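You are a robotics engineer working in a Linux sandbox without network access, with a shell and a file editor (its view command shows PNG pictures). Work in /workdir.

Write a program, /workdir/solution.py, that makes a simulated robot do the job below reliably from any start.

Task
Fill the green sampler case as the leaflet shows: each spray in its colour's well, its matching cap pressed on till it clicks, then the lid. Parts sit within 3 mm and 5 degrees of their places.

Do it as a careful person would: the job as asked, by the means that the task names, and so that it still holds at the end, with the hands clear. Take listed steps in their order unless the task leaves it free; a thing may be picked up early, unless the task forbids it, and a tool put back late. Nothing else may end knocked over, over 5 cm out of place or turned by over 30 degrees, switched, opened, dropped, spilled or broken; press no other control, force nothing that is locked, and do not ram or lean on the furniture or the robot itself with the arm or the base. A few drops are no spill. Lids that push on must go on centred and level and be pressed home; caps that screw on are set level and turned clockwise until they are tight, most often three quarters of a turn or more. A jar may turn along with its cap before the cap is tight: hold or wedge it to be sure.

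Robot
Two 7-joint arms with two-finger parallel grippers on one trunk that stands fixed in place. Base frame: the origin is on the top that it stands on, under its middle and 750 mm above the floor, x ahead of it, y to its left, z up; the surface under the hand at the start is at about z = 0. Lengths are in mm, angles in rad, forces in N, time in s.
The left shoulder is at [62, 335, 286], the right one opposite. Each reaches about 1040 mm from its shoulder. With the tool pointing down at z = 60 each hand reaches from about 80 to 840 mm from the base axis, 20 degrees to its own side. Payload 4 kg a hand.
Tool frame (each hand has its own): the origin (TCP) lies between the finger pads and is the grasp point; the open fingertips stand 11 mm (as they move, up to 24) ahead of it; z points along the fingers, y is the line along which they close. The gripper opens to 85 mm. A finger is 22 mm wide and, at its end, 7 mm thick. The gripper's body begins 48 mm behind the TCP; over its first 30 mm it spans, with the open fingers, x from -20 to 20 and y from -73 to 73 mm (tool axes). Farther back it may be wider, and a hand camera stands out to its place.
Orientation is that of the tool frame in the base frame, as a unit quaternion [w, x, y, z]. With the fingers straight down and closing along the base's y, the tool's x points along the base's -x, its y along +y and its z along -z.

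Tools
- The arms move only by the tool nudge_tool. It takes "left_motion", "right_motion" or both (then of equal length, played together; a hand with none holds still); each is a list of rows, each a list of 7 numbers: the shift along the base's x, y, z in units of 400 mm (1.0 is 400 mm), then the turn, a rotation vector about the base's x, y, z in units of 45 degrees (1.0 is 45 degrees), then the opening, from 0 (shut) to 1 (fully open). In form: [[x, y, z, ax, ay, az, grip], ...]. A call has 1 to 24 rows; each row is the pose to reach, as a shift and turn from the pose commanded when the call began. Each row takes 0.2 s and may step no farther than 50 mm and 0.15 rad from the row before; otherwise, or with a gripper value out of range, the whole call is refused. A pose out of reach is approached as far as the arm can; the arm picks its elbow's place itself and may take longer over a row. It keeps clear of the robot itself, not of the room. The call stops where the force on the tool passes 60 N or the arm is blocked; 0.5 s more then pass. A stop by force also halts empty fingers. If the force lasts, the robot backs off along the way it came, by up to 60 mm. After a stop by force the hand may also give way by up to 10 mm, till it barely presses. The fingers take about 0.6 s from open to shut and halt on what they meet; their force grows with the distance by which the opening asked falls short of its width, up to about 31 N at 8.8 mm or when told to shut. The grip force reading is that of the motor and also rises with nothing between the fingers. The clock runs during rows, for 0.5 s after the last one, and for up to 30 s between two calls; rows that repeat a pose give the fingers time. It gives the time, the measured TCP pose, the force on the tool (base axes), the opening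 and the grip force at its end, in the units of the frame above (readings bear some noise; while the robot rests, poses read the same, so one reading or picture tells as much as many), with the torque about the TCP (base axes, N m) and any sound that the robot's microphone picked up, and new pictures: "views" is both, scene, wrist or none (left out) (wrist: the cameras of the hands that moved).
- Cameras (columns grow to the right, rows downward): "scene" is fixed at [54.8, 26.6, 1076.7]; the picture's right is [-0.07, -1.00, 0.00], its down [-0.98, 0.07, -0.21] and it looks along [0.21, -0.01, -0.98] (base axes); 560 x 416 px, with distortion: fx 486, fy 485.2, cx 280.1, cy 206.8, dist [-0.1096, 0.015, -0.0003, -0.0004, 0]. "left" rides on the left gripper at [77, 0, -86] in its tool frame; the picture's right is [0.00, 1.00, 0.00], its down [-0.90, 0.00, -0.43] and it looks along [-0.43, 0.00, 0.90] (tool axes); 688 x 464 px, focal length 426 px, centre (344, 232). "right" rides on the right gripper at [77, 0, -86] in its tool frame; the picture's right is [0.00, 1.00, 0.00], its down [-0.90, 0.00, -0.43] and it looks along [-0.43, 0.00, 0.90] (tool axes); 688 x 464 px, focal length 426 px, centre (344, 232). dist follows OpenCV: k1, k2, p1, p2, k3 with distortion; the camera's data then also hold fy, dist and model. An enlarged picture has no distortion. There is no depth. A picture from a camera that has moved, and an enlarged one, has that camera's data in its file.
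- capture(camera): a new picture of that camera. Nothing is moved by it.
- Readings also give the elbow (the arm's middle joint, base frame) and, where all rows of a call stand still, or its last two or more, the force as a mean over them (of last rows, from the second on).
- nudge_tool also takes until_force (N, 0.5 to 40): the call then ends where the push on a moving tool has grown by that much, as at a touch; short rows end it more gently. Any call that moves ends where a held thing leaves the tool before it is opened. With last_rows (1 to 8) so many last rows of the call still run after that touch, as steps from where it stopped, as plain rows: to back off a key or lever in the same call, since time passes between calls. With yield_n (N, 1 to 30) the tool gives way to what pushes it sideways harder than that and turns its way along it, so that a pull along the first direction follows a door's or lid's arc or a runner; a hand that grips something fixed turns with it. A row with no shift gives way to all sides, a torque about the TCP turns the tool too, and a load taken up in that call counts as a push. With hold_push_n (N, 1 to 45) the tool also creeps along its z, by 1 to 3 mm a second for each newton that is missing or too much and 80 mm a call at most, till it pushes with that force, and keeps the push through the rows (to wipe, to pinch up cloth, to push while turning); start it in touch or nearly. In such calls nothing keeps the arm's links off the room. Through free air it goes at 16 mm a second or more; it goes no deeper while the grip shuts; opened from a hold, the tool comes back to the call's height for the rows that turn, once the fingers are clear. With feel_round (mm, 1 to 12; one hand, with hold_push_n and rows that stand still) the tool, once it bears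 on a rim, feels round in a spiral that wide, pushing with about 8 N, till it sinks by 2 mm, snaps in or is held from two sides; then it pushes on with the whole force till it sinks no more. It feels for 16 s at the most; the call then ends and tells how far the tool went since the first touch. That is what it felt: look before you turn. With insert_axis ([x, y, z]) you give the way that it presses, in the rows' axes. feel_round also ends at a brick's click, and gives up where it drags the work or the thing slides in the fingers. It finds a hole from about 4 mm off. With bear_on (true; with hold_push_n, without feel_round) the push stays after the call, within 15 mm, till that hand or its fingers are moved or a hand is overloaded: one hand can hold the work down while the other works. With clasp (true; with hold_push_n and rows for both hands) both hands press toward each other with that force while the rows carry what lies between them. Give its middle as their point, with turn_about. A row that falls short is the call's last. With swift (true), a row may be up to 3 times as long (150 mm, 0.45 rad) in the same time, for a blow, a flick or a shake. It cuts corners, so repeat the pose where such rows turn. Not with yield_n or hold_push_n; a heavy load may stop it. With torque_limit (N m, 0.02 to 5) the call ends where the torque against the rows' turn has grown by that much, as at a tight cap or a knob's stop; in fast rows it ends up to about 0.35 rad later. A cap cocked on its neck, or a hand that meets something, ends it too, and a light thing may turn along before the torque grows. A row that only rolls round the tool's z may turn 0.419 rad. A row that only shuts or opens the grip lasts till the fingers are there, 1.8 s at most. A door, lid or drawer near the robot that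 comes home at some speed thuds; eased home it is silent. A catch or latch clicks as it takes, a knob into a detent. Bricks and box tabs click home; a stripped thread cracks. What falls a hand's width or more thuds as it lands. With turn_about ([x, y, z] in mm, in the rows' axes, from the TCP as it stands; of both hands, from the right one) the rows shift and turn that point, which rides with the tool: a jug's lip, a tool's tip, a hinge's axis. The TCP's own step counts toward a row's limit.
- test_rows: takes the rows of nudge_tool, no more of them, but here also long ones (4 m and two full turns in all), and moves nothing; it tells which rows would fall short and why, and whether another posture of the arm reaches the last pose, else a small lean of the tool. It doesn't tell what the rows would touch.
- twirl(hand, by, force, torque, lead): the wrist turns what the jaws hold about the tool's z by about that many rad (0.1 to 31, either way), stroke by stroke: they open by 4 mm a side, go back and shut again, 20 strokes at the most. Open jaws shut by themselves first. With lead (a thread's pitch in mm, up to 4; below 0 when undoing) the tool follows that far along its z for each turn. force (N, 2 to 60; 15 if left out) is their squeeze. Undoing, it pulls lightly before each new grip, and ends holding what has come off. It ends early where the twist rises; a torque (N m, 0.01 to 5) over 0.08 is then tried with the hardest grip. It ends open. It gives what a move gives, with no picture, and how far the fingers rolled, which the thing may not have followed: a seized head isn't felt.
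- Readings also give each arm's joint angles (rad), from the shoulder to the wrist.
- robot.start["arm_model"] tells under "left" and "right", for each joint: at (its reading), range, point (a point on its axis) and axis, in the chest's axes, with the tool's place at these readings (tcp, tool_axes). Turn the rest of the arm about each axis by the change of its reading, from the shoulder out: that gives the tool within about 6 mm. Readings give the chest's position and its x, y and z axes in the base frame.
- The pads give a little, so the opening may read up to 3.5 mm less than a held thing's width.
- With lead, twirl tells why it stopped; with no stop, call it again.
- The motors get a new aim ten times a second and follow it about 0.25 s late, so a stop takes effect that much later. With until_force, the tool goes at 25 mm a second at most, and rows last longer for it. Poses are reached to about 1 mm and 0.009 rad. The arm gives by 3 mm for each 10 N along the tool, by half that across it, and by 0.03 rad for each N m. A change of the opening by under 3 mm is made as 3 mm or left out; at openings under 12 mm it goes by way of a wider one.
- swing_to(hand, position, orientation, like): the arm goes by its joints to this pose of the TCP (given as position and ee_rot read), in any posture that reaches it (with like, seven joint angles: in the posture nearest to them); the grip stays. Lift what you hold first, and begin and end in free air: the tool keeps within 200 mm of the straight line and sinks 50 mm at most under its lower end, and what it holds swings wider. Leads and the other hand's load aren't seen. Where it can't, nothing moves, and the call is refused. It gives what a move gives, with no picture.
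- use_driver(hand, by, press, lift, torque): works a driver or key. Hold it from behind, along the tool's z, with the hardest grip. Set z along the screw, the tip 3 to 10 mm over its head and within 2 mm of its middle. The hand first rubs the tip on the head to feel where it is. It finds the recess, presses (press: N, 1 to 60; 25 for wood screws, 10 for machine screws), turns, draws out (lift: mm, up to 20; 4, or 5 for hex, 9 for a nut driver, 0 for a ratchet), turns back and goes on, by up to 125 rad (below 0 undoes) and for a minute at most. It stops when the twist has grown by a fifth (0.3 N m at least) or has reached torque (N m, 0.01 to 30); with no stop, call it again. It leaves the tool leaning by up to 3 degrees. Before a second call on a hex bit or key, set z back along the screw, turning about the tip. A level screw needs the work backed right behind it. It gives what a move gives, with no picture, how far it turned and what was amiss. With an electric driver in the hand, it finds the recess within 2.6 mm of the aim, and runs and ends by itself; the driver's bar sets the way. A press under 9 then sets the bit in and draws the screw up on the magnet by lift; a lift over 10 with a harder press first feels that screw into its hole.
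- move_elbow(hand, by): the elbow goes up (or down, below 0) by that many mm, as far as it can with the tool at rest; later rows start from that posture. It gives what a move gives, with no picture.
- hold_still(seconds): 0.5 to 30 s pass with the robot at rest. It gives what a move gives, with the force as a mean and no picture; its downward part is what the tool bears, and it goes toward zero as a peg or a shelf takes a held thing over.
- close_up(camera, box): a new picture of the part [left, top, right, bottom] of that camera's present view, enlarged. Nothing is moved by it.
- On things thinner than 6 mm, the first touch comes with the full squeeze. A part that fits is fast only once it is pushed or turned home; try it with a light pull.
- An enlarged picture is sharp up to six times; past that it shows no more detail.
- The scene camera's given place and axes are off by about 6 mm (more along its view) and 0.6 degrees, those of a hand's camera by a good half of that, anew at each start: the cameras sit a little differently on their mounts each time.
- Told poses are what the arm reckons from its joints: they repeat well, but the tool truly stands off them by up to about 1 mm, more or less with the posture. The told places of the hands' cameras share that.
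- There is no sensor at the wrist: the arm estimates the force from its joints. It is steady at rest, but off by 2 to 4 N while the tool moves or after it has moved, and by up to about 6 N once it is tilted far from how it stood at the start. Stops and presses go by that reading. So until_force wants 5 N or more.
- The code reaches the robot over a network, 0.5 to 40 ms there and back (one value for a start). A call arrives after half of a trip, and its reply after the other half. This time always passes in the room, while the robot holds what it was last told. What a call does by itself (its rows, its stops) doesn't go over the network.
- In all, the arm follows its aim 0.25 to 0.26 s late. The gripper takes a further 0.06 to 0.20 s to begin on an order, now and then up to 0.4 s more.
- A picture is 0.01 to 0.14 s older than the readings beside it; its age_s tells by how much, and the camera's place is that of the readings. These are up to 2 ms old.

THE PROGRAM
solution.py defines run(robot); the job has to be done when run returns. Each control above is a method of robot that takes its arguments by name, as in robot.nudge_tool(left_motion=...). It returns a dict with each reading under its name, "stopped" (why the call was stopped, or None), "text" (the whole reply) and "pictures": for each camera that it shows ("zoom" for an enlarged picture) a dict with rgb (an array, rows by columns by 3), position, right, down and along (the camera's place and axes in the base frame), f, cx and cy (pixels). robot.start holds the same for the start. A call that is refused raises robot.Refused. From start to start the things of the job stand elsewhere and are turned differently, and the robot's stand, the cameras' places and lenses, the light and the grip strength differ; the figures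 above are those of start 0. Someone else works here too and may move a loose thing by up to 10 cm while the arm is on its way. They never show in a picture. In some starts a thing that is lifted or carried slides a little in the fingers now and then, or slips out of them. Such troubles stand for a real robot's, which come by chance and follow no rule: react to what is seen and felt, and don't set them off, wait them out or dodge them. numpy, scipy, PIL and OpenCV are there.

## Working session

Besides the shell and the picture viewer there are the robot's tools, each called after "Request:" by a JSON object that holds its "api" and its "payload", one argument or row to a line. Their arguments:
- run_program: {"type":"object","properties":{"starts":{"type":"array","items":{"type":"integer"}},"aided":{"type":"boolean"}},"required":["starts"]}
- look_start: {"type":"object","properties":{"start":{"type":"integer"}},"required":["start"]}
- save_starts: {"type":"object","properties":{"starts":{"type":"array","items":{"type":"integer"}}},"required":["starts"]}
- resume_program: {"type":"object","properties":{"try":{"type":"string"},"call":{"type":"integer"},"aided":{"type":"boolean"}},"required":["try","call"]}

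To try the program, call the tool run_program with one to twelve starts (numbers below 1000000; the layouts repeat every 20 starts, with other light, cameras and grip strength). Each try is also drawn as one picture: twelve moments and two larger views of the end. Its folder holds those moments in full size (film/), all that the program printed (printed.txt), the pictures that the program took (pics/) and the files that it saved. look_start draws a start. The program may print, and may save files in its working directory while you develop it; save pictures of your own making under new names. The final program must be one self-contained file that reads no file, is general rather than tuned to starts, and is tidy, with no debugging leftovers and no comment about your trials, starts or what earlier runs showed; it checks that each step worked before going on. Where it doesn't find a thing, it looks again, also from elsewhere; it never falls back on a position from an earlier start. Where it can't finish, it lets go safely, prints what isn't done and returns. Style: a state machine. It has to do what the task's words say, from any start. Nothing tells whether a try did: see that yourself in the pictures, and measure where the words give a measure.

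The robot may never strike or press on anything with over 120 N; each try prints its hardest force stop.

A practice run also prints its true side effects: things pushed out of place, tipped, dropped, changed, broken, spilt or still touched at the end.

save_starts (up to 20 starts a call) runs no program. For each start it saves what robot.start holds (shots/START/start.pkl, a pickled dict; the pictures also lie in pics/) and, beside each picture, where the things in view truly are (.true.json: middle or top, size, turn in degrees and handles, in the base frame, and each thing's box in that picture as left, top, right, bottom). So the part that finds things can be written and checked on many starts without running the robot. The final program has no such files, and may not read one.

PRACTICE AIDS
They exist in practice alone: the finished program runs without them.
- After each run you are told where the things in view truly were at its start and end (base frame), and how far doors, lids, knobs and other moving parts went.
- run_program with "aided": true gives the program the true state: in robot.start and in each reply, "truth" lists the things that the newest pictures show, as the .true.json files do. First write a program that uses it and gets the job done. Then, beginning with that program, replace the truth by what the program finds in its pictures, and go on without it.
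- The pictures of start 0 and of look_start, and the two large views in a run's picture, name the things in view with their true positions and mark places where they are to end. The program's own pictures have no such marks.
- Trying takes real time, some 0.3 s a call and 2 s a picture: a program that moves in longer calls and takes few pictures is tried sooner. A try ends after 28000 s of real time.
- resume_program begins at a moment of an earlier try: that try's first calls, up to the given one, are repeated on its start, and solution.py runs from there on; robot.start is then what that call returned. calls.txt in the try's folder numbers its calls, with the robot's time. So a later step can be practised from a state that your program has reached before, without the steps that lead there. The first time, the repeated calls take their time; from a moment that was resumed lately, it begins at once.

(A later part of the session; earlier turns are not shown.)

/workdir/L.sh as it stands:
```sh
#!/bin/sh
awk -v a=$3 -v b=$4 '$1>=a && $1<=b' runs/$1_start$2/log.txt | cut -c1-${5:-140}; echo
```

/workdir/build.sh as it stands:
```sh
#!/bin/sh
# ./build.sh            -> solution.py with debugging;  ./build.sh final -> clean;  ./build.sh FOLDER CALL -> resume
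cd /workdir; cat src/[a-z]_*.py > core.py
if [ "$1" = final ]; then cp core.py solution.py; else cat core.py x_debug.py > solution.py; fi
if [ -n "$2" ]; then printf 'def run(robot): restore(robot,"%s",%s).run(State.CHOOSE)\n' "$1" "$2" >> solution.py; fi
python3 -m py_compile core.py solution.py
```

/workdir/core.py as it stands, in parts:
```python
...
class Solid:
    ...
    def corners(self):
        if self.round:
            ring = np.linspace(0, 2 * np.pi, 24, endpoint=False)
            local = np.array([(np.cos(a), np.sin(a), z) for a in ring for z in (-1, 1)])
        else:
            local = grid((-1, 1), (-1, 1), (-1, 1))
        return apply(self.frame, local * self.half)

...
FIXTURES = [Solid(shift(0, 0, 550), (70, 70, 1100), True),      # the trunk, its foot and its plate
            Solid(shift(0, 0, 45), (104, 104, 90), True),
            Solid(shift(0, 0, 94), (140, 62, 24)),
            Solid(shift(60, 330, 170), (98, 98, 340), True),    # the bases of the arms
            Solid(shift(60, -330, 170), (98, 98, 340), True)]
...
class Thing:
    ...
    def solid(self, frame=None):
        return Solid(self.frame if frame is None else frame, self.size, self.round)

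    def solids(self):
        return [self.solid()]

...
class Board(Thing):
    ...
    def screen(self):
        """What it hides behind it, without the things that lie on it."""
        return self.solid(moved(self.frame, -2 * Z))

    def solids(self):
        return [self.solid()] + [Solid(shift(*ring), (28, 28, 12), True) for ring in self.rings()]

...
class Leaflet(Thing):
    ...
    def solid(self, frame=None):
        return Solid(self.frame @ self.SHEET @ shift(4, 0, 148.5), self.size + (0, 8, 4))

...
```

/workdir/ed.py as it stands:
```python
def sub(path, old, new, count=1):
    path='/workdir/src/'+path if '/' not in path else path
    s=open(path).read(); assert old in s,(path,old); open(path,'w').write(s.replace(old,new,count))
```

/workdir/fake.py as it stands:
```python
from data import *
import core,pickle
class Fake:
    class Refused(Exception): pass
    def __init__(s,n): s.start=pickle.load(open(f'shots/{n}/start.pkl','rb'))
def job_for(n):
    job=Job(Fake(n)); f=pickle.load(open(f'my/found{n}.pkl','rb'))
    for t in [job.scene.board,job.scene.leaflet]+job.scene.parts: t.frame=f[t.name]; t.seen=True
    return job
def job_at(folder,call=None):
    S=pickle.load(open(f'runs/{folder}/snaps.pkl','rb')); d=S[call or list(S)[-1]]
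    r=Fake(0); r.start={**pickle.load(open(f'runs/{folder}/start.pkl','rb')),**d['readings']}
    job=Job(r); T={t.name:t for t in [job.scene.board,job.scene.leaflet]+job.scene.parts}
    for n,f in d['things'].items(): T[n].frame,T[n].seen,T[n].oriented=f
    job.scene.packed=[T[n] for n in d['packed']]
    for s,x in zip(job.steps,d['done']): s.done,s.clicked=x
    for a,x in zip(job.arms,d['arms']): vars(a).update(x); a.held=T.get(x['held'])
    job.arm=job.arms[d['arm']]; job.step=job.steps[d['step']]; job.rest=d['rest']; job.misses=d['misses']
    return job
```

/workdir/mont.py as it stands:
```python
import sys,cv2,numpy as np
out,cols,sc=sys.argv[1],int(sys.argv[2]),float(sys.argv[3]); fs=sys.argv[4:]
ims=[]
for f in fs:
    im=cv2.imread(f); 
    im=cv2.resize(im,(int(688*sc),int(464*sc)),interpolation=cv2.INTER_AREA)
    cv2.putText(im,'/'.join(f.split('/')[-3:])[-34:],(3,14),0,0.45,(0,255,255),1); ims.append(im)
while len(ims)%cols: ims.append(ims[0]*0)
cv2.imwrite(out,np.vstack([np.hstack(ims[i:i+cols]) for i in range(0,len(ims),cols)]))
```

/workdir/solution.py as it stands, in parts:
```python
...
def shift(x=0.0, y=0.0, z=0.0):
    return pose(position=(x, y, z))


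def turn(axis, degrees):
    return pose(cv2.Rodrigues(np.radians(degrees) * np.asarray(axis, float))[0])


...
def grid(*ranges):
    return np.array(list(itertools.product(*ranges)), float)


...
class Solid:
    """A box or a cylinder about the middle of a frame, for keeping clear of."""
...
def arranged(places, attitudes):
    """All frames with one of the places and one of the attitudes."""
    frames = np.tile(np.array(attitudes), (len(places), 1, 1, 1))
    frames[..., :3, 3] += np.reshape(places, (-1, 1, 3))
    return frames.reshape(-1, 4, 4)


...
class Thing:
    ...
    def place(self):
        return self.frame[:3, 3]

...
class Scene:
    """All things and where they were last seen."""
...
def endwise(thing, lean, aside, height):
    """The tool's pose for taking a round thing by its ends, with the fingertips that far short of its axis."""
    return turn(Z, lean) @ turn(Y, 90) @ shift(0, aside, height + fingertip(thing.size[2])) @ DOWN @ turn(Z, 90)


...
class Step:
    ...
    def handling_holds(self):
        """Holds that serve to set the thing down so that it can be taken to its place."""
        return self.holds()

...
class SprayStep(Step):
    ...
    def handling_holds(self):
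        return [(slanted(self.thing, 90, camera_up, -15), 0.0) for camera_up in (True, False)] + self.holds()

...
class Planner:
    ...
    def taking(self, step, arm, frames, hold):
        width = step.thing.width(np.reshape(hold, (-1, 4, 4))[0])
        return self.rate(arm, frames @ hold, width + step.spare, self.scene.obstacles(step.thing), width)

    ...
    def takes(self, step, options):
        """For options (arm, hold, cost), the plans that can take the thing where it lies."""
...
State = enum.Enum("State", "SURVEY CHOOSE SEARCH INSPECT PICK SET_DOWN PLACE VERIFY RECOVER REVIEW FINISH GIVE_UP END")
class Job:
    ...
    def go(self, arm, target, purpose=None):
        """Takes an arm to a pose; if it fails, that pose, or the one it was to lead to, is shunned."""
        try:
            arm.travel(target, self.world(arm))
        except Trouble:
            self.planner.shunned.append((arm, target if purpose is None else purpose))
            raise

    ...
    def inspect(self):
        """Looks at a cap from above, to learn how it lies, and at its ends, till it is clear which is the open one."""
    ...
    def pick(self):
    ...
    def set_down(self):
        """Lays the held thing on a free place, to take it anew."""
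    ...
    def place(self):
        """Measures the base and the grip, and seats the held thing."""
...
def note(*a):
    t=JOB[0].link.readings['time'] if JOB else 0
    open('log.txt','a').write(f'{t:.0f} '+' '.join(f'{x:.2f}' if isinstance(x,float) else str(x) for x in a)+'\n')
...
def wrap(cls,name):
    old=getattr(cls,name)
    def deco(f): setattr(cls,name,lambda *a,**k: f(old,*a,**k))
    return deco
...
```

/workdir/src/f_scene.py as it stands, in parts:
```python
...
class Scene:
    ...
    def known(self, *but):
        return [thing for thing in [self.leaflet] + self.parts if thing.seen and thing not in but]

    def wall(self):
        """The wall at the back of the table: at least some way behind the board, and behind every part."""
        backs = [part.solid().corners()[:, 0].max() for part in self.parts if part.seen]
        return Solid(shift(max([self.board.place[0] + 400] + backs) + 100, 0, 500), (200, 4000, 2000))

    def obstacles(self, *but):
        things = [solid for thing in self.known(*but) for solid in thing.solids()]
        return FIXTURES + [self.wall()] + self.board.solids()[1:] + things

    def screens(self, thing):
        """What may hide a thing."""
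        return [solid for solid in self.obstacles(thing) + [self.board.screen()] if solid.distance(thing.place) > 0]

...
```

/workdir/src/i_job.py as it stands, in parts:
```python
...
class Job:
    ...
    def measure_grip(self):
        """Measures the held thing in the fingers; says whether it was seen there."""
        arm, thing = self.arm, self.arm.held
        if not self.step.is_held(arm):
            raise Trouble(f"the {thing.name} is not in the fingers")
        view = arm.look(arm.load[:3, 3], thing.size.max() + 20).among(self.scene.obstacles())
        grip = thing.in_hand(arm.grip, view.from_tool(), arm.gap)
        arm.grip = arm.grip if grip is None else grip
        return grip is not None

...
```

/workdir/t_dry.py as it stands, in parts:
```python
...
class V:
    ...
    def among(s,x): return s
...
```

View /tmp/m.png

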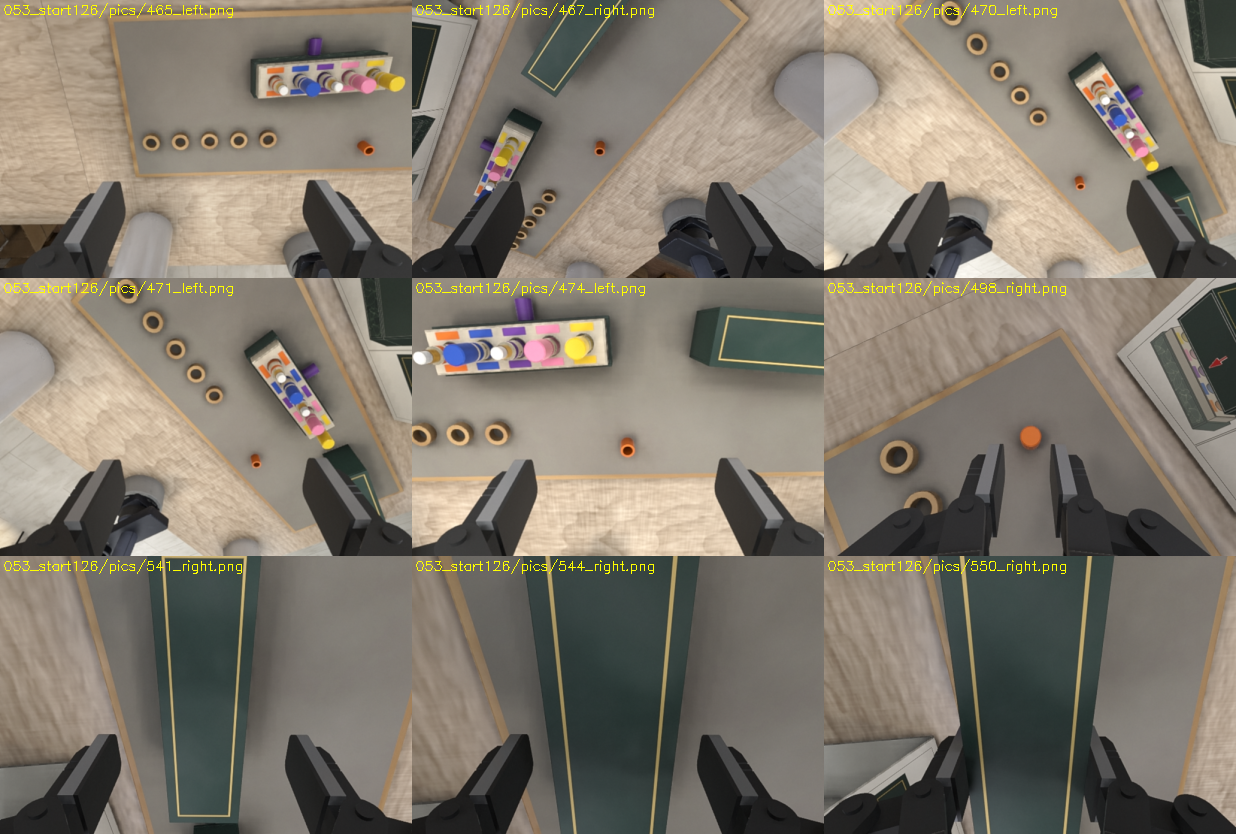

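```bash
cd /workdir && cat > x_wall.py <<'E'

PLANTED=[]
def plant(job,k,side,endways):
    step=job.step=job.steps[6+k]; cap=step.thing; sc=job.scene; job.inspect()
    wall=696 if sc.board.place[0]<295 else 744
    y=sc.leaflet.place[1]+side*(290 if endways else 305)
    old=Scene.wall; Scene.wall=lambda s: Solid(shift(wall+100,0,500),(200,4000,2000))
    holds=[(endwise(cap,l,a,-5),0) for l in (20,-20,40,-40) for a in (0,5,-5)] if endways else step.handling_holds()
    best=None
    for plan in job.planner.takes(step,[(a,h,c) for a in job.arms for h,c in holds]):
        rests=arranged(grid(np.arange(wall-9,wall-70,-3.),(max(y,-370),),(8.5,)),[turn(Z,a)@turn(Y,-90) for a in range(0,360,30)])
        c=job.planner.taking(step,plan.arm,rests,plan.hold)+(wall-rests[:,0,3])/5
        if np.isfinite(c.min()) and (best is None or c.min()<best[0]): best=c.min(),plan._replace(rest=rests[np.argmin(c)])
    if best:
        job.planner.plan=lambda *a: best[1]
        try: job.pick(); job.set_down()
        finally: del job.planner.plan; Scene.wall=old
        note('PLANTED',cap.name,cap.place,cap.frame[:3,2]); cap.seen=cap.oriented=False; cap.frame=shift(300,0,50)
        job.go(job.arm,job.arm.parking)
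    Scene.wall=old
@wrap(Job,'choose')
def _(old,self):
    if not PLANTED:
        PLANTED.append(1)
        try: plant(self,0,-1,True); plant(self,1,1,False)
        finally:
            self.step=self.steps[0] if not self.arm.held else self.step
    s=old(self)
    return State.END if self.steps[7].done else s
E
./build.sh && cat x_wall.py >> solution.py && python3 -m py_compile solution.py
```

```text
(no output)
```

Request:
{"api": "run_program", "payload": {
  "starts": [6,11,9,5]
}}

```text
start 6: the program ran to its end; ended at 667 s after 337 calls; force stops 0; side effects: none; picture: runs/054_start6/film.png
truly, at the start (base frame, mm): sampler case middle [378.0, 52.0, 25.0], turned 93.0 degrees; foam insert middle [406.0, 319.0, 32.0], turned 99.0 degrees; sampler lid middle [384.0, -212.0, 44.0], turned -94.0 degrees; yellow sample spray middle [271.0, 160.0, 44.0], turned -89.0 degrees; pink sample spray middle [269.0, 304.0, 44.0], turned -89.0 degrees; purple sample spray middle [272.0, 112.0, 44.0], turned -89.0 degrees; blue sample spray middle [270.0, 256.0, 44.0], turned -89.0 degrees; orange sample spray middle [270.0, 208.0, 44.0], turned -89.0 degrees; yellow spray cap middle [182.0, -126.0, 8.0], turned -163.0 degrees; pink spray cap middle [326.0, -379.0, 8.0], turned -13.0 degrees; purple spray cap middle [452.0, -319.0, 18.0], turned 90.0 degrees; blue spray cap middle [264.0, -263.0, 18.0], turned -40.0 degrees; orange spray cap middle [391.0, -347.0, 8.0], turned -123.0 degrees; sampler leaflet middle [593.0, 89.0, 133.0], turned -88.0 degrees; sampler kit board middle [332.0, 5.0, 11.0], turned -89.0 degrees
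truly, at the end (base frame, mm): sampler case middle [378.0, 55.0, 25.0], turned 93.0 degrees; foam insert middle [378.0, 56.0, 35.0], turned 93.0 degrees; sampler lid middle [384.0, -212.0, 44.0], turned -94.0 degrees; yellow sample spray middle [382.0, -8.0, 67.0], turned 99.0 degrees; pink sample spray middle [381.0, 24.0, 67.0], turned -42.0 degrees; purple sample spray middle [378.0, 55.0, 67.0], turned -13.0 degrees; blue sample spray middle [376.0, 88.0, 67.0], turned -19.0 degrees; orange sample spray middle [374.0, 120.0, 67.0], turned 19.0 degrees; yellow spray cap middle [382.0, -8.0, 95.0], turned -16.0 degrees; pink spray cap middle [381.0, 24.0, 95.0], turned 79.0 degrees; purple spray cap middle [450.0, -319.0, 18.0], turned -179.0 degrees; blue spray cap middle [263.0, -264.0, 18.0], turned -131.0 degrees; orange spray cap middle [391.0, -347.0, 8.0], turned -123.0 degrees; sampler kit board middle [332.0, 5.0, 11.0], turned -89.0 degrees; sampler leaflet middle [593.0, 89.0, 133.0], turned -88.0 degrees

start 11: the program ran to its end; ended at 912 s after 458 calls; force stops 0; side effects: none; picture: runs/054_start11/film.png
truly, at the start (base frame, mm): sampler case middle [317.0, -2.0, 25.0], turned -56.0 degrees; foam insert middle [324.0, 225.0, 32.0], turned 132.0 degrees; sampler lid middle [335.0, -222.0, 44.0], turned 16.0 degrees; yellow sample spray middle [223.0, 156.0, 44.0], turned -90.0 degrees; pink sample spray middle [223.0, 300.0, 44.0], turned -90.0 degrees; purple sample spray middle [223.0, 108.0, 44.0], turned -90.0 degrees; blue sample spray middle [223.0, 252.0, 44.0], turned -90.0 degrees; orange sample spray middle [223.0, 204.0, 44.0], turned -90.0 degrees; yellow spray cap middle [216.0, -316.0, 18.0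], turned 74.0 degrees; pink spray cap middle [186.0, -264.0, 18.0], turned 59.0 degrees; purple spray cap middle [426.0, -297.0, 11.0], turned 12.0 degrees; blue spray cap middle [322.0, -359.0, 9.0], turned -59.0 degrees; orange spray cap middle [221.0, -116.0, 18.0], turned 82.0 degrees; sampler leaflet middle [551.0, -89.0, 133.0], turned -90.0 degrees; sampler kit board middle [281.0, 0.0, 11.0], turned -90.0 degrees
truly, at the end (base frame, mm): sampler case middle [316.0, 1.0, 25.0], turned -56.0 degrees; foam insert middle [316.0, 2.0, 35.0], turned 124.0 degrees; sampler lid middle [335.0, -222.0, 44.0], turned 16.0 degrees; pink sample spray middle [334.0, -24.0, 67.0], turned 98.0 degrees; purple sample spray middle [316.0, 3.0, 67.0], turned -163.0 degrees; blue sample spray middle [298.0, 29.0, 67.0], turned -35.0 degrees; orange sample spray middle [280.0, 55.0, 67.0], turned -169.0 degrees; yellow spray cap middle [352.0, -51.0, 95.0], turned -87.0 degrees; pink spray cap middle [334.0, -24.0, 95.0], turned 110.0 degrees; orange spray cap middle [219.0, -115.0, 17.0], turned 160.0 degrees; sampler kit board middle [281.0, 0.0, 11.0], turned -90.0 degrees; sampler leaflet middle [551.0, -89.0, 133.0], turned -90.0 degrees

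start 9: the program ran to its end; ended at 612 s after 319 calls; force stops 0; side effects: none; picture: runs/054_start9/film.png
truly, at the start (base frame, mm): sampler case middle [349.0, 71.0, 25.0], turned 17.0 degrees; foam insert middle [417.0, 360.0, 32.0], turned -165.0 degrees; sampler lid middle [441.0, -132.0, 44.0], turned -93.0 degrees; yellow sample spray middle [274.0, 206.0, 44.0], turned -90.0 degrees; pink sample spray middle [274.0, 350.0, 44.0], turned -90.0 degrees; purple sample spray middle [274.0, 158.0, 44.0], turned -90.0 degrees; blue sample spray middle [274.0, 302.0, 44.0], turned -90.0 degrees; orange sample spray middle [274.0, 254.0, 44.0], turned -90.0 degrees; yellow spray cap middle [345.0, -107.0, 17.0], turned 20.0 degrees; pink spray cap middle [177.0, -250.0, 9.0], turned 145.0 degrees; purple spray cap middle [329.0, -285.0, 18.0], turned 88.0 degrees; blue spray cap middle [207.0, -317.0, 9.0], turned -98.0 degrees; orange spray cap middle [205.0, -169.0, 17.0], turned -40.0 degrees; sampler leaflet middle [599.0, 81.0, 133.0], turned -95.0 degrees; sampler kit board middle [331.0, 50.0, 11.0], turned -90.0 degrees
truly, at the end (base frame, mm): sampler case middle [353.0, 72.0, 25.0], turned 17.0 degrees; foam insert middle [354.0, 72.0, 35.0], turned 16.0 degrees; sampler lid middle [441.0, -132.0, 44.0], turned -93.0 degrees; pink sample spray middle [323.0, 63.0, 67.0], turned -88.0 degrees; purple sample spray middle [354.0, 72.0, 67.0], turned 17.0 degrees; blue sample spray middle [385.0, 82.0, 67.0], turned -80.0 degrees; yellow spray cap middle [293.0, 55.0, 95.0], turned 172.0 degrees; pink spray cap middle [323.0, 63.0, 95.0], turned -3.0 degrees; purple spray cap middle [329.0, -285.0, 18.0], turned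 88.0 degrees; blue spray cap middle [207.0, -317.0, 9.0], turned -98.0 degrees; orange spray cap middle [204.0, -169.0, 17.0], turned -44.0 degrees; sampler kit board middle [331.0, 50.0, 11.0], turned -90.0 degrees; sampler leaflet middle [599.0, 81.0, 133.0], turned -95.0 degrees

start 5: the program ran to its end; ended at 763 s after 380 calls; force stops 0; side effects: none; picture: runs/054_start5/film.png
truly, at the start (base frame, mm): sampler case middle [212.0, 40.0, 25.0], turned 170.0 degrees; foam insert middle [320.0, 254.0, 32.0], turned -89.0 degrees; sampler lid middle [418.0, -268.0, 44.0], turned 2.0 degrees; yellow sample spray middle [223.0, 156.0, 44.0], turned -90.0 degrees; pink sample spray middle [223.0, 300.0, 44.0], turned -90.0 degrees; purple sample spray middle [223.0, 108.0, 44.0], turned -90.0 degrees; blue sample spray middle [223.0, 252.0, 44.0], turned -90.0 degrees; orange sample spray middle [223.0, 204.0, 44.0], turned -90.0 degrees; yellow spray cap middle [256.0, -291.0, 17.0], turned 87.0 degrees; pink spray cap middle [133.0, -193.0, 9.0], turned -137.0 degrees; purple spray cap middle [132.0, -354.0, 8.0], turned -125.0 degrees; blue spray cap middle [311.0, -184.0, 17.0], turned 79.0 degrees; orange spray cap middle [273.0, -221.0, 17.0], turned 45.0 degrees; sampler leaflet middle [555.0, 58.0, 133.0], turned -86.0 degrees; sampler kit board middle [281.0, 0.0, 11.0], turned -90.0 degrees
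truly, at the end (base frame, mm): sampler case middle [215.0, 39.0, 25.0], turned 169.0 degrees; foam insert middle [216.0, 38.0, 35.0], turned -11.0 degrees; sampler lid middle [418.0, -268.0, 44.0], turned 2.0 degrees; pink sample spray middle [185.0, 44.0, 67.0], turned -47.0 degrees; purple sample spray middle [215.0, 38.0, 67.0], turned -164.0 degrees; yellow spray cap middle [153.0, 50.0, 95.0], turned -125.0 degrees; pink spray cap middle [185.0, 44.0, 95.0], turned -25.0 degrees; purple spray cap middle [132.0, -354.0, 8.0], turned -125.0 degrees; blue spray cap middle [311.0, -184.0, 17.0], turned 79.0 degrees; orange spray cap middle [273.0, -221.0, 17.0], turned 45.0 degrees; sampler kit board middle [281.0, 0.0, 11.0], turned -90.0 degrees; sampler leaflet middle [555.0, 58.0, 133.0], turned -86.0 degrees
```

```bash
cd /workdir && for s in 6 11 9 5; do echo == $s; grep -E "PLANTED|PRINT|seek .* True|STOP|NOT FOUND|SEARCH" runs/054_start$s/log.txt | cut -c1-150; done
```

```text
== 6
159 PLANTED yellow cap [ 723.8 -204.4    8.7] [-0.  1.  0.]
390 SEARCH yellow cap #197
460   seek yellow cap True 1.39 [ 723.1 -203.4    8.5]  k064
== 11
139 PLANTED yellow cap [ 666.9 -371.     8.7] [-0.5  0.9  0. ]
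244 PLANTED pink cap [623.2 217.4   8.4] [0.9 0.5 0. ]
262 PRINT Trouble: the insert is not where it was.
264 SEARCH insert #101
264   seek insert True 1.33 [332.5 148.4  30.5]  k020
492 SEARCH yellow cap #257
609   seek yellow cap True 1.66 [ 667.7 -370.4    8.6]  k081
734 SEARCH pink cap #373
800   seek pink cap True 1.33 [622.8 217.    8.5]  k109
== 9
120 PLANTED yellow cap [ 716.7 -202.8    8.4] [ 0.5 -0.9  0. ]
354 SEARCH yellow cap #192
425   seek yellow cap True 1.35 [ 716.9 -202.5    8.5]  k064
437 PRINT Trouble: no hand can take the yellow cap.
443 PRINT Trouble: no hand can take the yellow cap.
446 PRINT Trouble: no hand can take the yellow cap.
449 PRINT Trouble: no hand can take the yellow cap.
== 5
128 PLANTED yellow cap [ 677.4 -239.6    8.8] [-0.  1. -0.]
419 SEARCH yellow cap #214
485   seek yellow cap True 1.43 [ 677.2 -240.5    8.5]  k066
499 PRINT Trouble: the open end of the yellow cap is in doubt.
552 PRINT Trouble: the yellow cap sits badly in the fingers.
561 PRINT Trouble: the yellow cap sits badly in the fingers.
660 PRINT Trouble: the yellow cap did not go home.
```

```bash
cd /workdir && ./L.sh 054 9 420 520 150; echo; ./L.sh 054 5 480 720 150
```

```text
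425   seek yellow cap True 1.35 [ 716.9 -202.5    8.5]  k064
425 INSPECT yellow cap #223
431   see yellow cap 0.94 1.44 [-0. -0.  0.  0.  0.  0.]  k065
437   see yellow cap 0.92 1.39 [-0.1 -0.  -0.1  0.1  0.  -0.1]  k066 k067
437   bore 0.020730857 [ 0.5 -0.9 -0. ]
437 PICK yellow cap #227
437 PRINT Trouble: no hand can take the yellow cap.
437 RECOVER yellow cap #227
443 PICK yellow cap #229
443 PRINT Trouble: no hand can take the yellow cap.
443 RECOVER yellow cap #229
446 PICK yellow cap #231
446 PRINT Trouble: no hand can take the yellow cap.
446 RECOVER yellow cap #231
449 PICK yellow cap #233
449 PRINT Trouble: no hand can take the yellow cap.
449 RECOVER yellow cap #233
451 REVIEW yellow cap #235
455   UNSEEN lid 0.00 -0.00 [0. 0. 0. 0. 0. 0.]  k068
455   seek lid False 0.54 [ 441.2 -132.7   43.3]  k069
455   see yellow cap 0.97 1.33 [-0.6 -0.2 -0.   0.   0.   0. ]  k070
455   UNSEEN pink cap 0.00 -0.00 [0. 0. 0. 0. 0. 0.]  k071
455   seek pink cap False 0.00 [ 177.9 -250.8    8.4]  k072
455   UNSEEN purple cap 0.00 -0.00 [0. 0. 0. 0. 0. 0.]  k073
455   seek purple cap False 0.00 [ 329.5 -285.2   17.4]  k074
455   UNSEEN blue cap 0.00 -0.00 [0. 0. 0. 0. 0. 0.]  k075
455   seek blue cap False 0.00 [ 207.5 -317.4    8.4]  k076
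455   UNSEEN orange cap 0.00 -0.00 [0. 0. 0. 0. 0. 0.]  k077
455   seek orange cap False 0.00 [ 205.3 -169.8   17. ]  k078
455 PICK yellow cap #237
455   plan right lean 90 4.72 rest [280.  -80.   17.5] [-0.5  0.9  0. ] cpu 1
467   see yellow cap 1.00 1.66 [-0.2  0.1 -0.3 -0.1 -0.   0.1]  k079
473   see yellow cap 0.95 1.32 [ 0.3  0.3 -0.7 -0.  -0.   0.2]  k080
479   grip 1.00 53 [-1.6  0.   1.6  0.3 -0.3 -0.4] 22.00  k081
479 SET_DOWN yellow cap #249
496   grip 1.00 54 [ 1.1 -0.2 -1.6  0.1 -0.1  0.1] 22.00  k082
506   see yellow cap 0.84 1.55 [ 0.3  0.2 -0.5  0.   0.  -0.6]  k083
506 PICK yellow cap #259
506   plan right lean 52 1.64  cpu 1
517   see yellow cap 1.00 1.77 [-0.3 -0.4  0.5  0.   0.  -0. ]  k084


485   seek yellow cap True 1.43 [ 677.2 -240.5    8.5]  k066
485 INSPECT yellow cap #247
488   see yellow cap 0.44 0.85 [-0.   0.2  0.   0.  -0.   1.5]  k067
499   see yellow cap 0.98 1.56 [ 0.1  0.1 -0.3  0.   0.   0.1]  k068 k069
499   bore 0.10161296 [ 0. -1.  0.]
499   bore 0.09790575 [ 0. -1.  0.]
499 PRINT Trouble: the open end of the yellow cap is in doubt.
499 RECOVER yellow cap #252
504 INSPECT yellow cap #254
512   see yellow cap 1.00 1.60 [-0.   0.   0.1  0.   0.  -0. ]  k070
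531   see yellow cap 0.99 1.54 [ 0.1  0.  -0.2 -0.1 -0.   0.1]  k071 k072
531   bore 0.3044871 [-0.  1. -0.]
531 PICK yellow cap #262
531   plan right lean 90 3.08 rest [ 200.  -120.    17.5] [0.9 0.5 0. ] cpu 1
541   see yellow cap 1.00 1.69 [0.7 0.7 0.5 0.1 0.  0.2]  k073
547   see yellow cap 0.96 1.62 [-0.1  0.1  0.4  0.1  0.   0.1]  k074
552   NOGRIP 0.00 25 [0. 0. 0. 0. 0. 0.] 21.80  k075
552 PRINT Trouble: the yellow cap sits badly in the fingers.
552 RECOVER yellow cap #273
561   NOGRIP 0.00 25 [0. 0. 0. 0. 0. 0.] 21.80  k076
561 PRINT Trouble: the yellow cap sits badly in the fingers.
561 RECOVER yellow cap #275
570 SET_DOWN yellow cap #276
571 REFUSED swing_to was refused: it found no way there; nothing moved [0.13, 0.37, -0.16, 2.15, 1.84, 0.23, -2.02] [-0.23, 0.38, -0.42, 1.96, 0.71, 0
599   see yellow cap 1.00 1.80 [-1.1 -0.5  0.2 -0.   0.   0.4]  k077
599 INSPECT yellow cap #286
603   see yellow cap 0.95 1.66 [-0.   0.   0.1 -0.1  0.1 -0. ]  k078
623   see yellow cap 0.96 1.50 [ 0.   0.   0.1 -0.   0.  -0. ]  k079 k080
623   bore 0.39223915 [-0.9 -0.5  0. ]
623 PICK yellow cap #295
623   plan left lean 52 1.95  cpu 1
630   see yellow cap 1.00 1.73 [ 1.  -1.2  0.6 -0.   0.1 -0.2]  k081
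635   see yellow cap 1.00 1.73 [-0.   0.6 -0.3 -0.   0.1  0.1]  k082
641   grip 1.00 62 [ 0.2  0.1  0.5 -0.  -0.1  0.1] 16.30  k083
641 PLACE yellow cap #305
648   see yellow spray 0.92 1.50 [ 1.6  0.8  2.   1.7 -1.   0. ]  k084
654   grip 1.00 62 [-0.  -0.   0.1  0.  -0.1 -0. ] 16.30  k085
660   seat False [-4.5  0.2  8.4  0.4 -9.9  0. ] [-1.8  0.1  4.4]
660 PRINT Trouble: the yellow cap did not go home.
660 RECOVER yellow cap #317
662   grip 1.00 62 [ 0.  0. -0. -0. -0.  0.] 16.30  k086
662 PLACE yellow cap #319
664   see yellow spray 0.94 1.54 [-0.9  0.4  0.1  0.1  0.2  0. ]  k087
667   grip 1.00 62 [ 0. -0. -0.  0. -0. -0.] 16.30  k088
678 heard snap
678   felt 20 h -0.50
679   seat True [ 1.3  0.9  0.1 -0.1  0.8  0.2] [-0.5 -0.2 12.5]
682 VERIFY yellow cap #332
682   see yellow cap 1.00 1.42 [ -0.3   0.3   0.2  -0.2   0.9 -95.2]  k089
682 PICK pink cap #333
682   plan left lean 90 1.93 rest [320.  120.   17.5] [0.5 0.9 0. ] cpu 1
695   see pink cap 1.00 1.57 [-0.8 -0.8  0.9  0.  -0.   0.1]  k090
700   see pink cap 0.99 1.56 [-0.9 -0.   0.9 -0.   0.   0.1]  k091
706   grip 1.00 52 [-0.8  0.1  0.7  0.1 -0.  -0.1] 21.80  k092
706 SET_DOWN pink cap #345
710   grip 1.00 53 [ 0.6  0.1 -0.9  0.1 -0.  -0.1] 21.80  k093
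720   see pink cap 1.00 1.62 [-1.8  1.2  0.7  0.1 -0.1 -0.2]  k094
720 PICK pink cap #352
720   plan left lean 35 1.14  cpu 0
```

```bash
cd /workdir && python3 mont.py /tmp/m.png 3 0.6 runs/054_start5/k06[789]*.jpg runs/054_start5/k07[456]*.jpg
```

```text
(no output)
```

View /tmp/m.png

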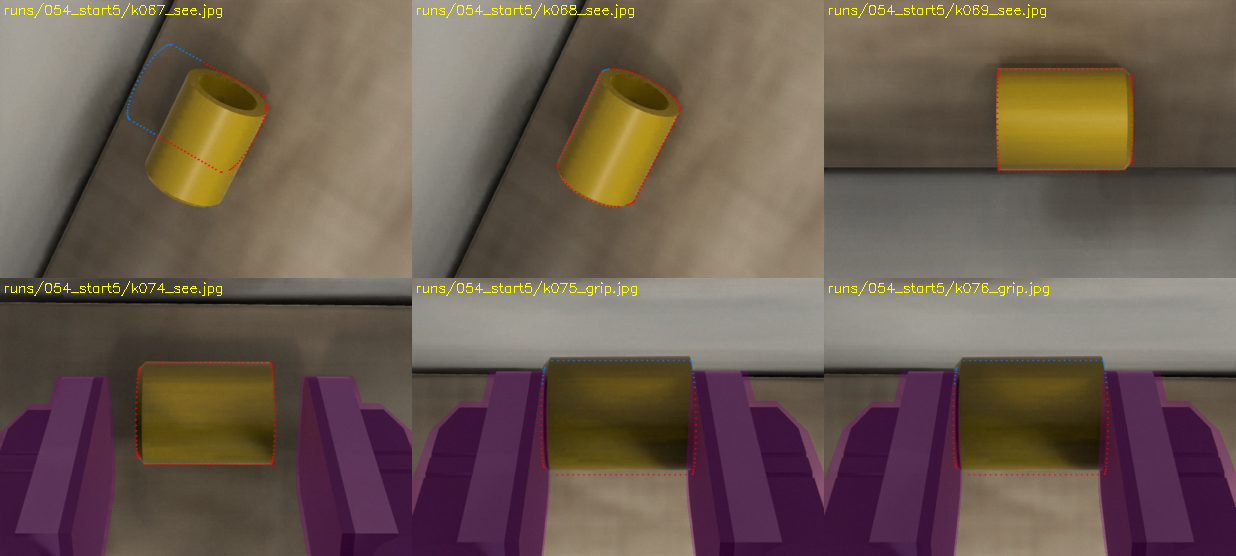

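```bash
cd /workdir && python3 - <<'E'
from ed import sub
sub('f_scene.py','''        """The wall at the back of the table: at least some way behind the board, and behind every part."""
        backs = [part.solid().corners()[:, 0].max() for part in self.parts if part.seen]
''','''        """The wall at the back of the table: at least some way behind the board, and behind every part."""
        backs = [part.solid().corners()[:, 0].max() for part in self.parts]
''')
sub('f_scene.py','''    def obstacles(self, *but):
        things = [solid for thing in self.known(*but) for solid in thing.solids()]
        return FIXTURES + [self.wall()] + self.board.solids()[1:] + things
''','''    def solids(self, *but):
        return FIXTURES + self.board.solids()[1:] + [solid for thing in self.known(*but) for solid in thing.solids()]

    def obstacles(self, *but):
        return [self.wall()] + self.solids(*but)
''')
sub('f_scene.py','for solid in self.obstacles(thing) + [self.board.screen()]','for solid in self.solids(thing) + [self.board.screen()]')
sub('i_job.py','thing.size.max() + 20).among(self.scene.obstacles())','thing.size.max() + 20).among(self.scene.solids())')
E
grep -n "among(" src/*.py; ./build.sh; (timeout 550 python3 t_dry.py 0 16 2 > /tmp/d0.txt 2>&1 &) ; timeout 550 python3 t_dry.py 1 16 2 > /tmp/d1.txt 2>&1; sleep 10; cat /tmp/d0.txt /tmp/d1.txt | cut -c1-200
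```

```text
src/c_fit.py:113:    def among(self, solids):
src/i_job.py:77:        view = self.arm.look(thing.place, thing.size.max() + 25).among(self.scene.screens(thing))
src/i_job.py:78:        return view.among([self.arm.held.solid(self.arm.load)]) if self.arm.held else view
src/i_job.py:133:        view = arm.look(arm.load[:3, 3], thing.size.max() + 20).among(self.scene.solids())
src/i_job.py:321:                if loose and not scene.see(thing, [view.among(scene.screens(thing))]):
0 17 ok 20s [] 
2 16 ok 19s [] 
4 14 ok 21s [] 
6 8 ok 24s [] 
8 14 ok 18s [] 
10 15 ok 20s [] 
12 12 ok 21s [] 
14 2 ok 21s [] 
1 8 ok 21s [] 
3 16 ok 21s [] 
5 13 ok 22s [] 
7 18 ok 21s [] 
9 8 ok 20s [] 
11 2 ok 18s [] 
13 18 FAIL 16s ['yellow cap: no hand can take the yellow cap.', 'yellow cap: no hand can take the yellow cap.', 'yellow cap: no hand can take the yellow cap.', 'yellow cap: no hand can take the yellow
15 18 ok 24s [] 
```

```bash
cd /workdir && tail -c 200 /tmp/d1.txt; grep "^13" /tmp/d1.txt | rev | cut -c1-70 | rev; cp core.py /tmp/core_new.py; cat my/src_051/[a-z]_*.py > core.py; python3 t_dry.py 13 14 1 | cut -c1-100; cp /tmp/core_new.py core.py
(timeout 520 python3 t_dry.py 16 60 2 > /tmp/d0.txt 2>&1 &) ; timeout 520 python3 t_dry.py 17 60 2 > /tmp/d1.txt 2>&1; sleep 10; cat /tmp/d0.txt /tmp/d1.txt | wc -l;  cat /tmp/d0.txt /tmp/d1.txt | grep -v '\[\]' | cut -c1-200
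```

```text
no hand can take the yellow cap.', 'yellow cap: no hand can take the yellow cap.', 'yellow cap: no hand can take the yellow cap.'] (array([324., 127.,  18.]), array([-2., 10.,  0.]))
15 18 ok 24s [] 
13 18 FAIL 16s ['yellow cap: no hand can take the yellow cap.', 'yellow cap: no hand can take the ye
43
50 15 ok 20s ['~descend'] 
54 5 ok 23s ['~descend'] 
58 9 ok 44s ['pink cap: the right arm finds no free way.'] 
17 15 ok 33s ['pink cap: the left arm finds no free way.'] 
57 1 ok 38s ['purple cap: the left arm finds no free way.'] bash: rev: command not found
bash: rev: command not found
```

```bash
cd /workdir && cat my/src_051/[a-z]_*.py > core.py; python3 t_dry.py 17 18 1 | cut -c1-140;  python3 t_dry.py 57 59 1 | cut -c1-140; cp /tmp/core_new.py core.py; cat t_travel*.py 2>/dev/null | head -40; ls t_*.py
```

```text
17 15 ok 33s ['pink cap: the left arm finds no free way.'] 
57 1 ok 32s ['purple cap: the left arm finds no free way.'] 
58 9 ok 37s ['pink cap: the right arm finds no free way.'] 
t_5.py
t_ba.py
t_bore.py
t_bore2.py
t_bore3.py
t_bore4.py
t_bore5.py
t_box.py
t_cal.py
t_cal2.py
t_caps.py
t_carry.py
t_col.py
t_cov.py
t_dims.py
t_dims2.py
t_dims3.py
t_dry.py
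t_dryplot.py
t_find.py
t_fing.py
t_hand.py
t_held.py
t_held2.py
t_i66.py
t_insp.py
t_joint.py
t_kin.py
t_leaf.py
t_lid.py
t_map.py
t_ov.py
t_plan.py
t_rings.py
t_roll.py
t_roll2.py
t_rollplot.py
t_room.py
t_sp.py
t_survey.py
t_survey2.py
t_tint.py
t_trav.py
t_vp.py
t_wall.py
t_wb.py
t_weak.py
t_why.py
```

```bash
cd /workdir && ./build.sh final && awk 'length>120' solution.py | wc -l && python3 -m pyflakes solution.py 2>&1 | head; md5sum solution.py; cp solution.py my/solution_055.py
```

```text
0
python3.13: No module named pyflakes
d91e398d457f2b96de64e37f616dc117  solution.py
```

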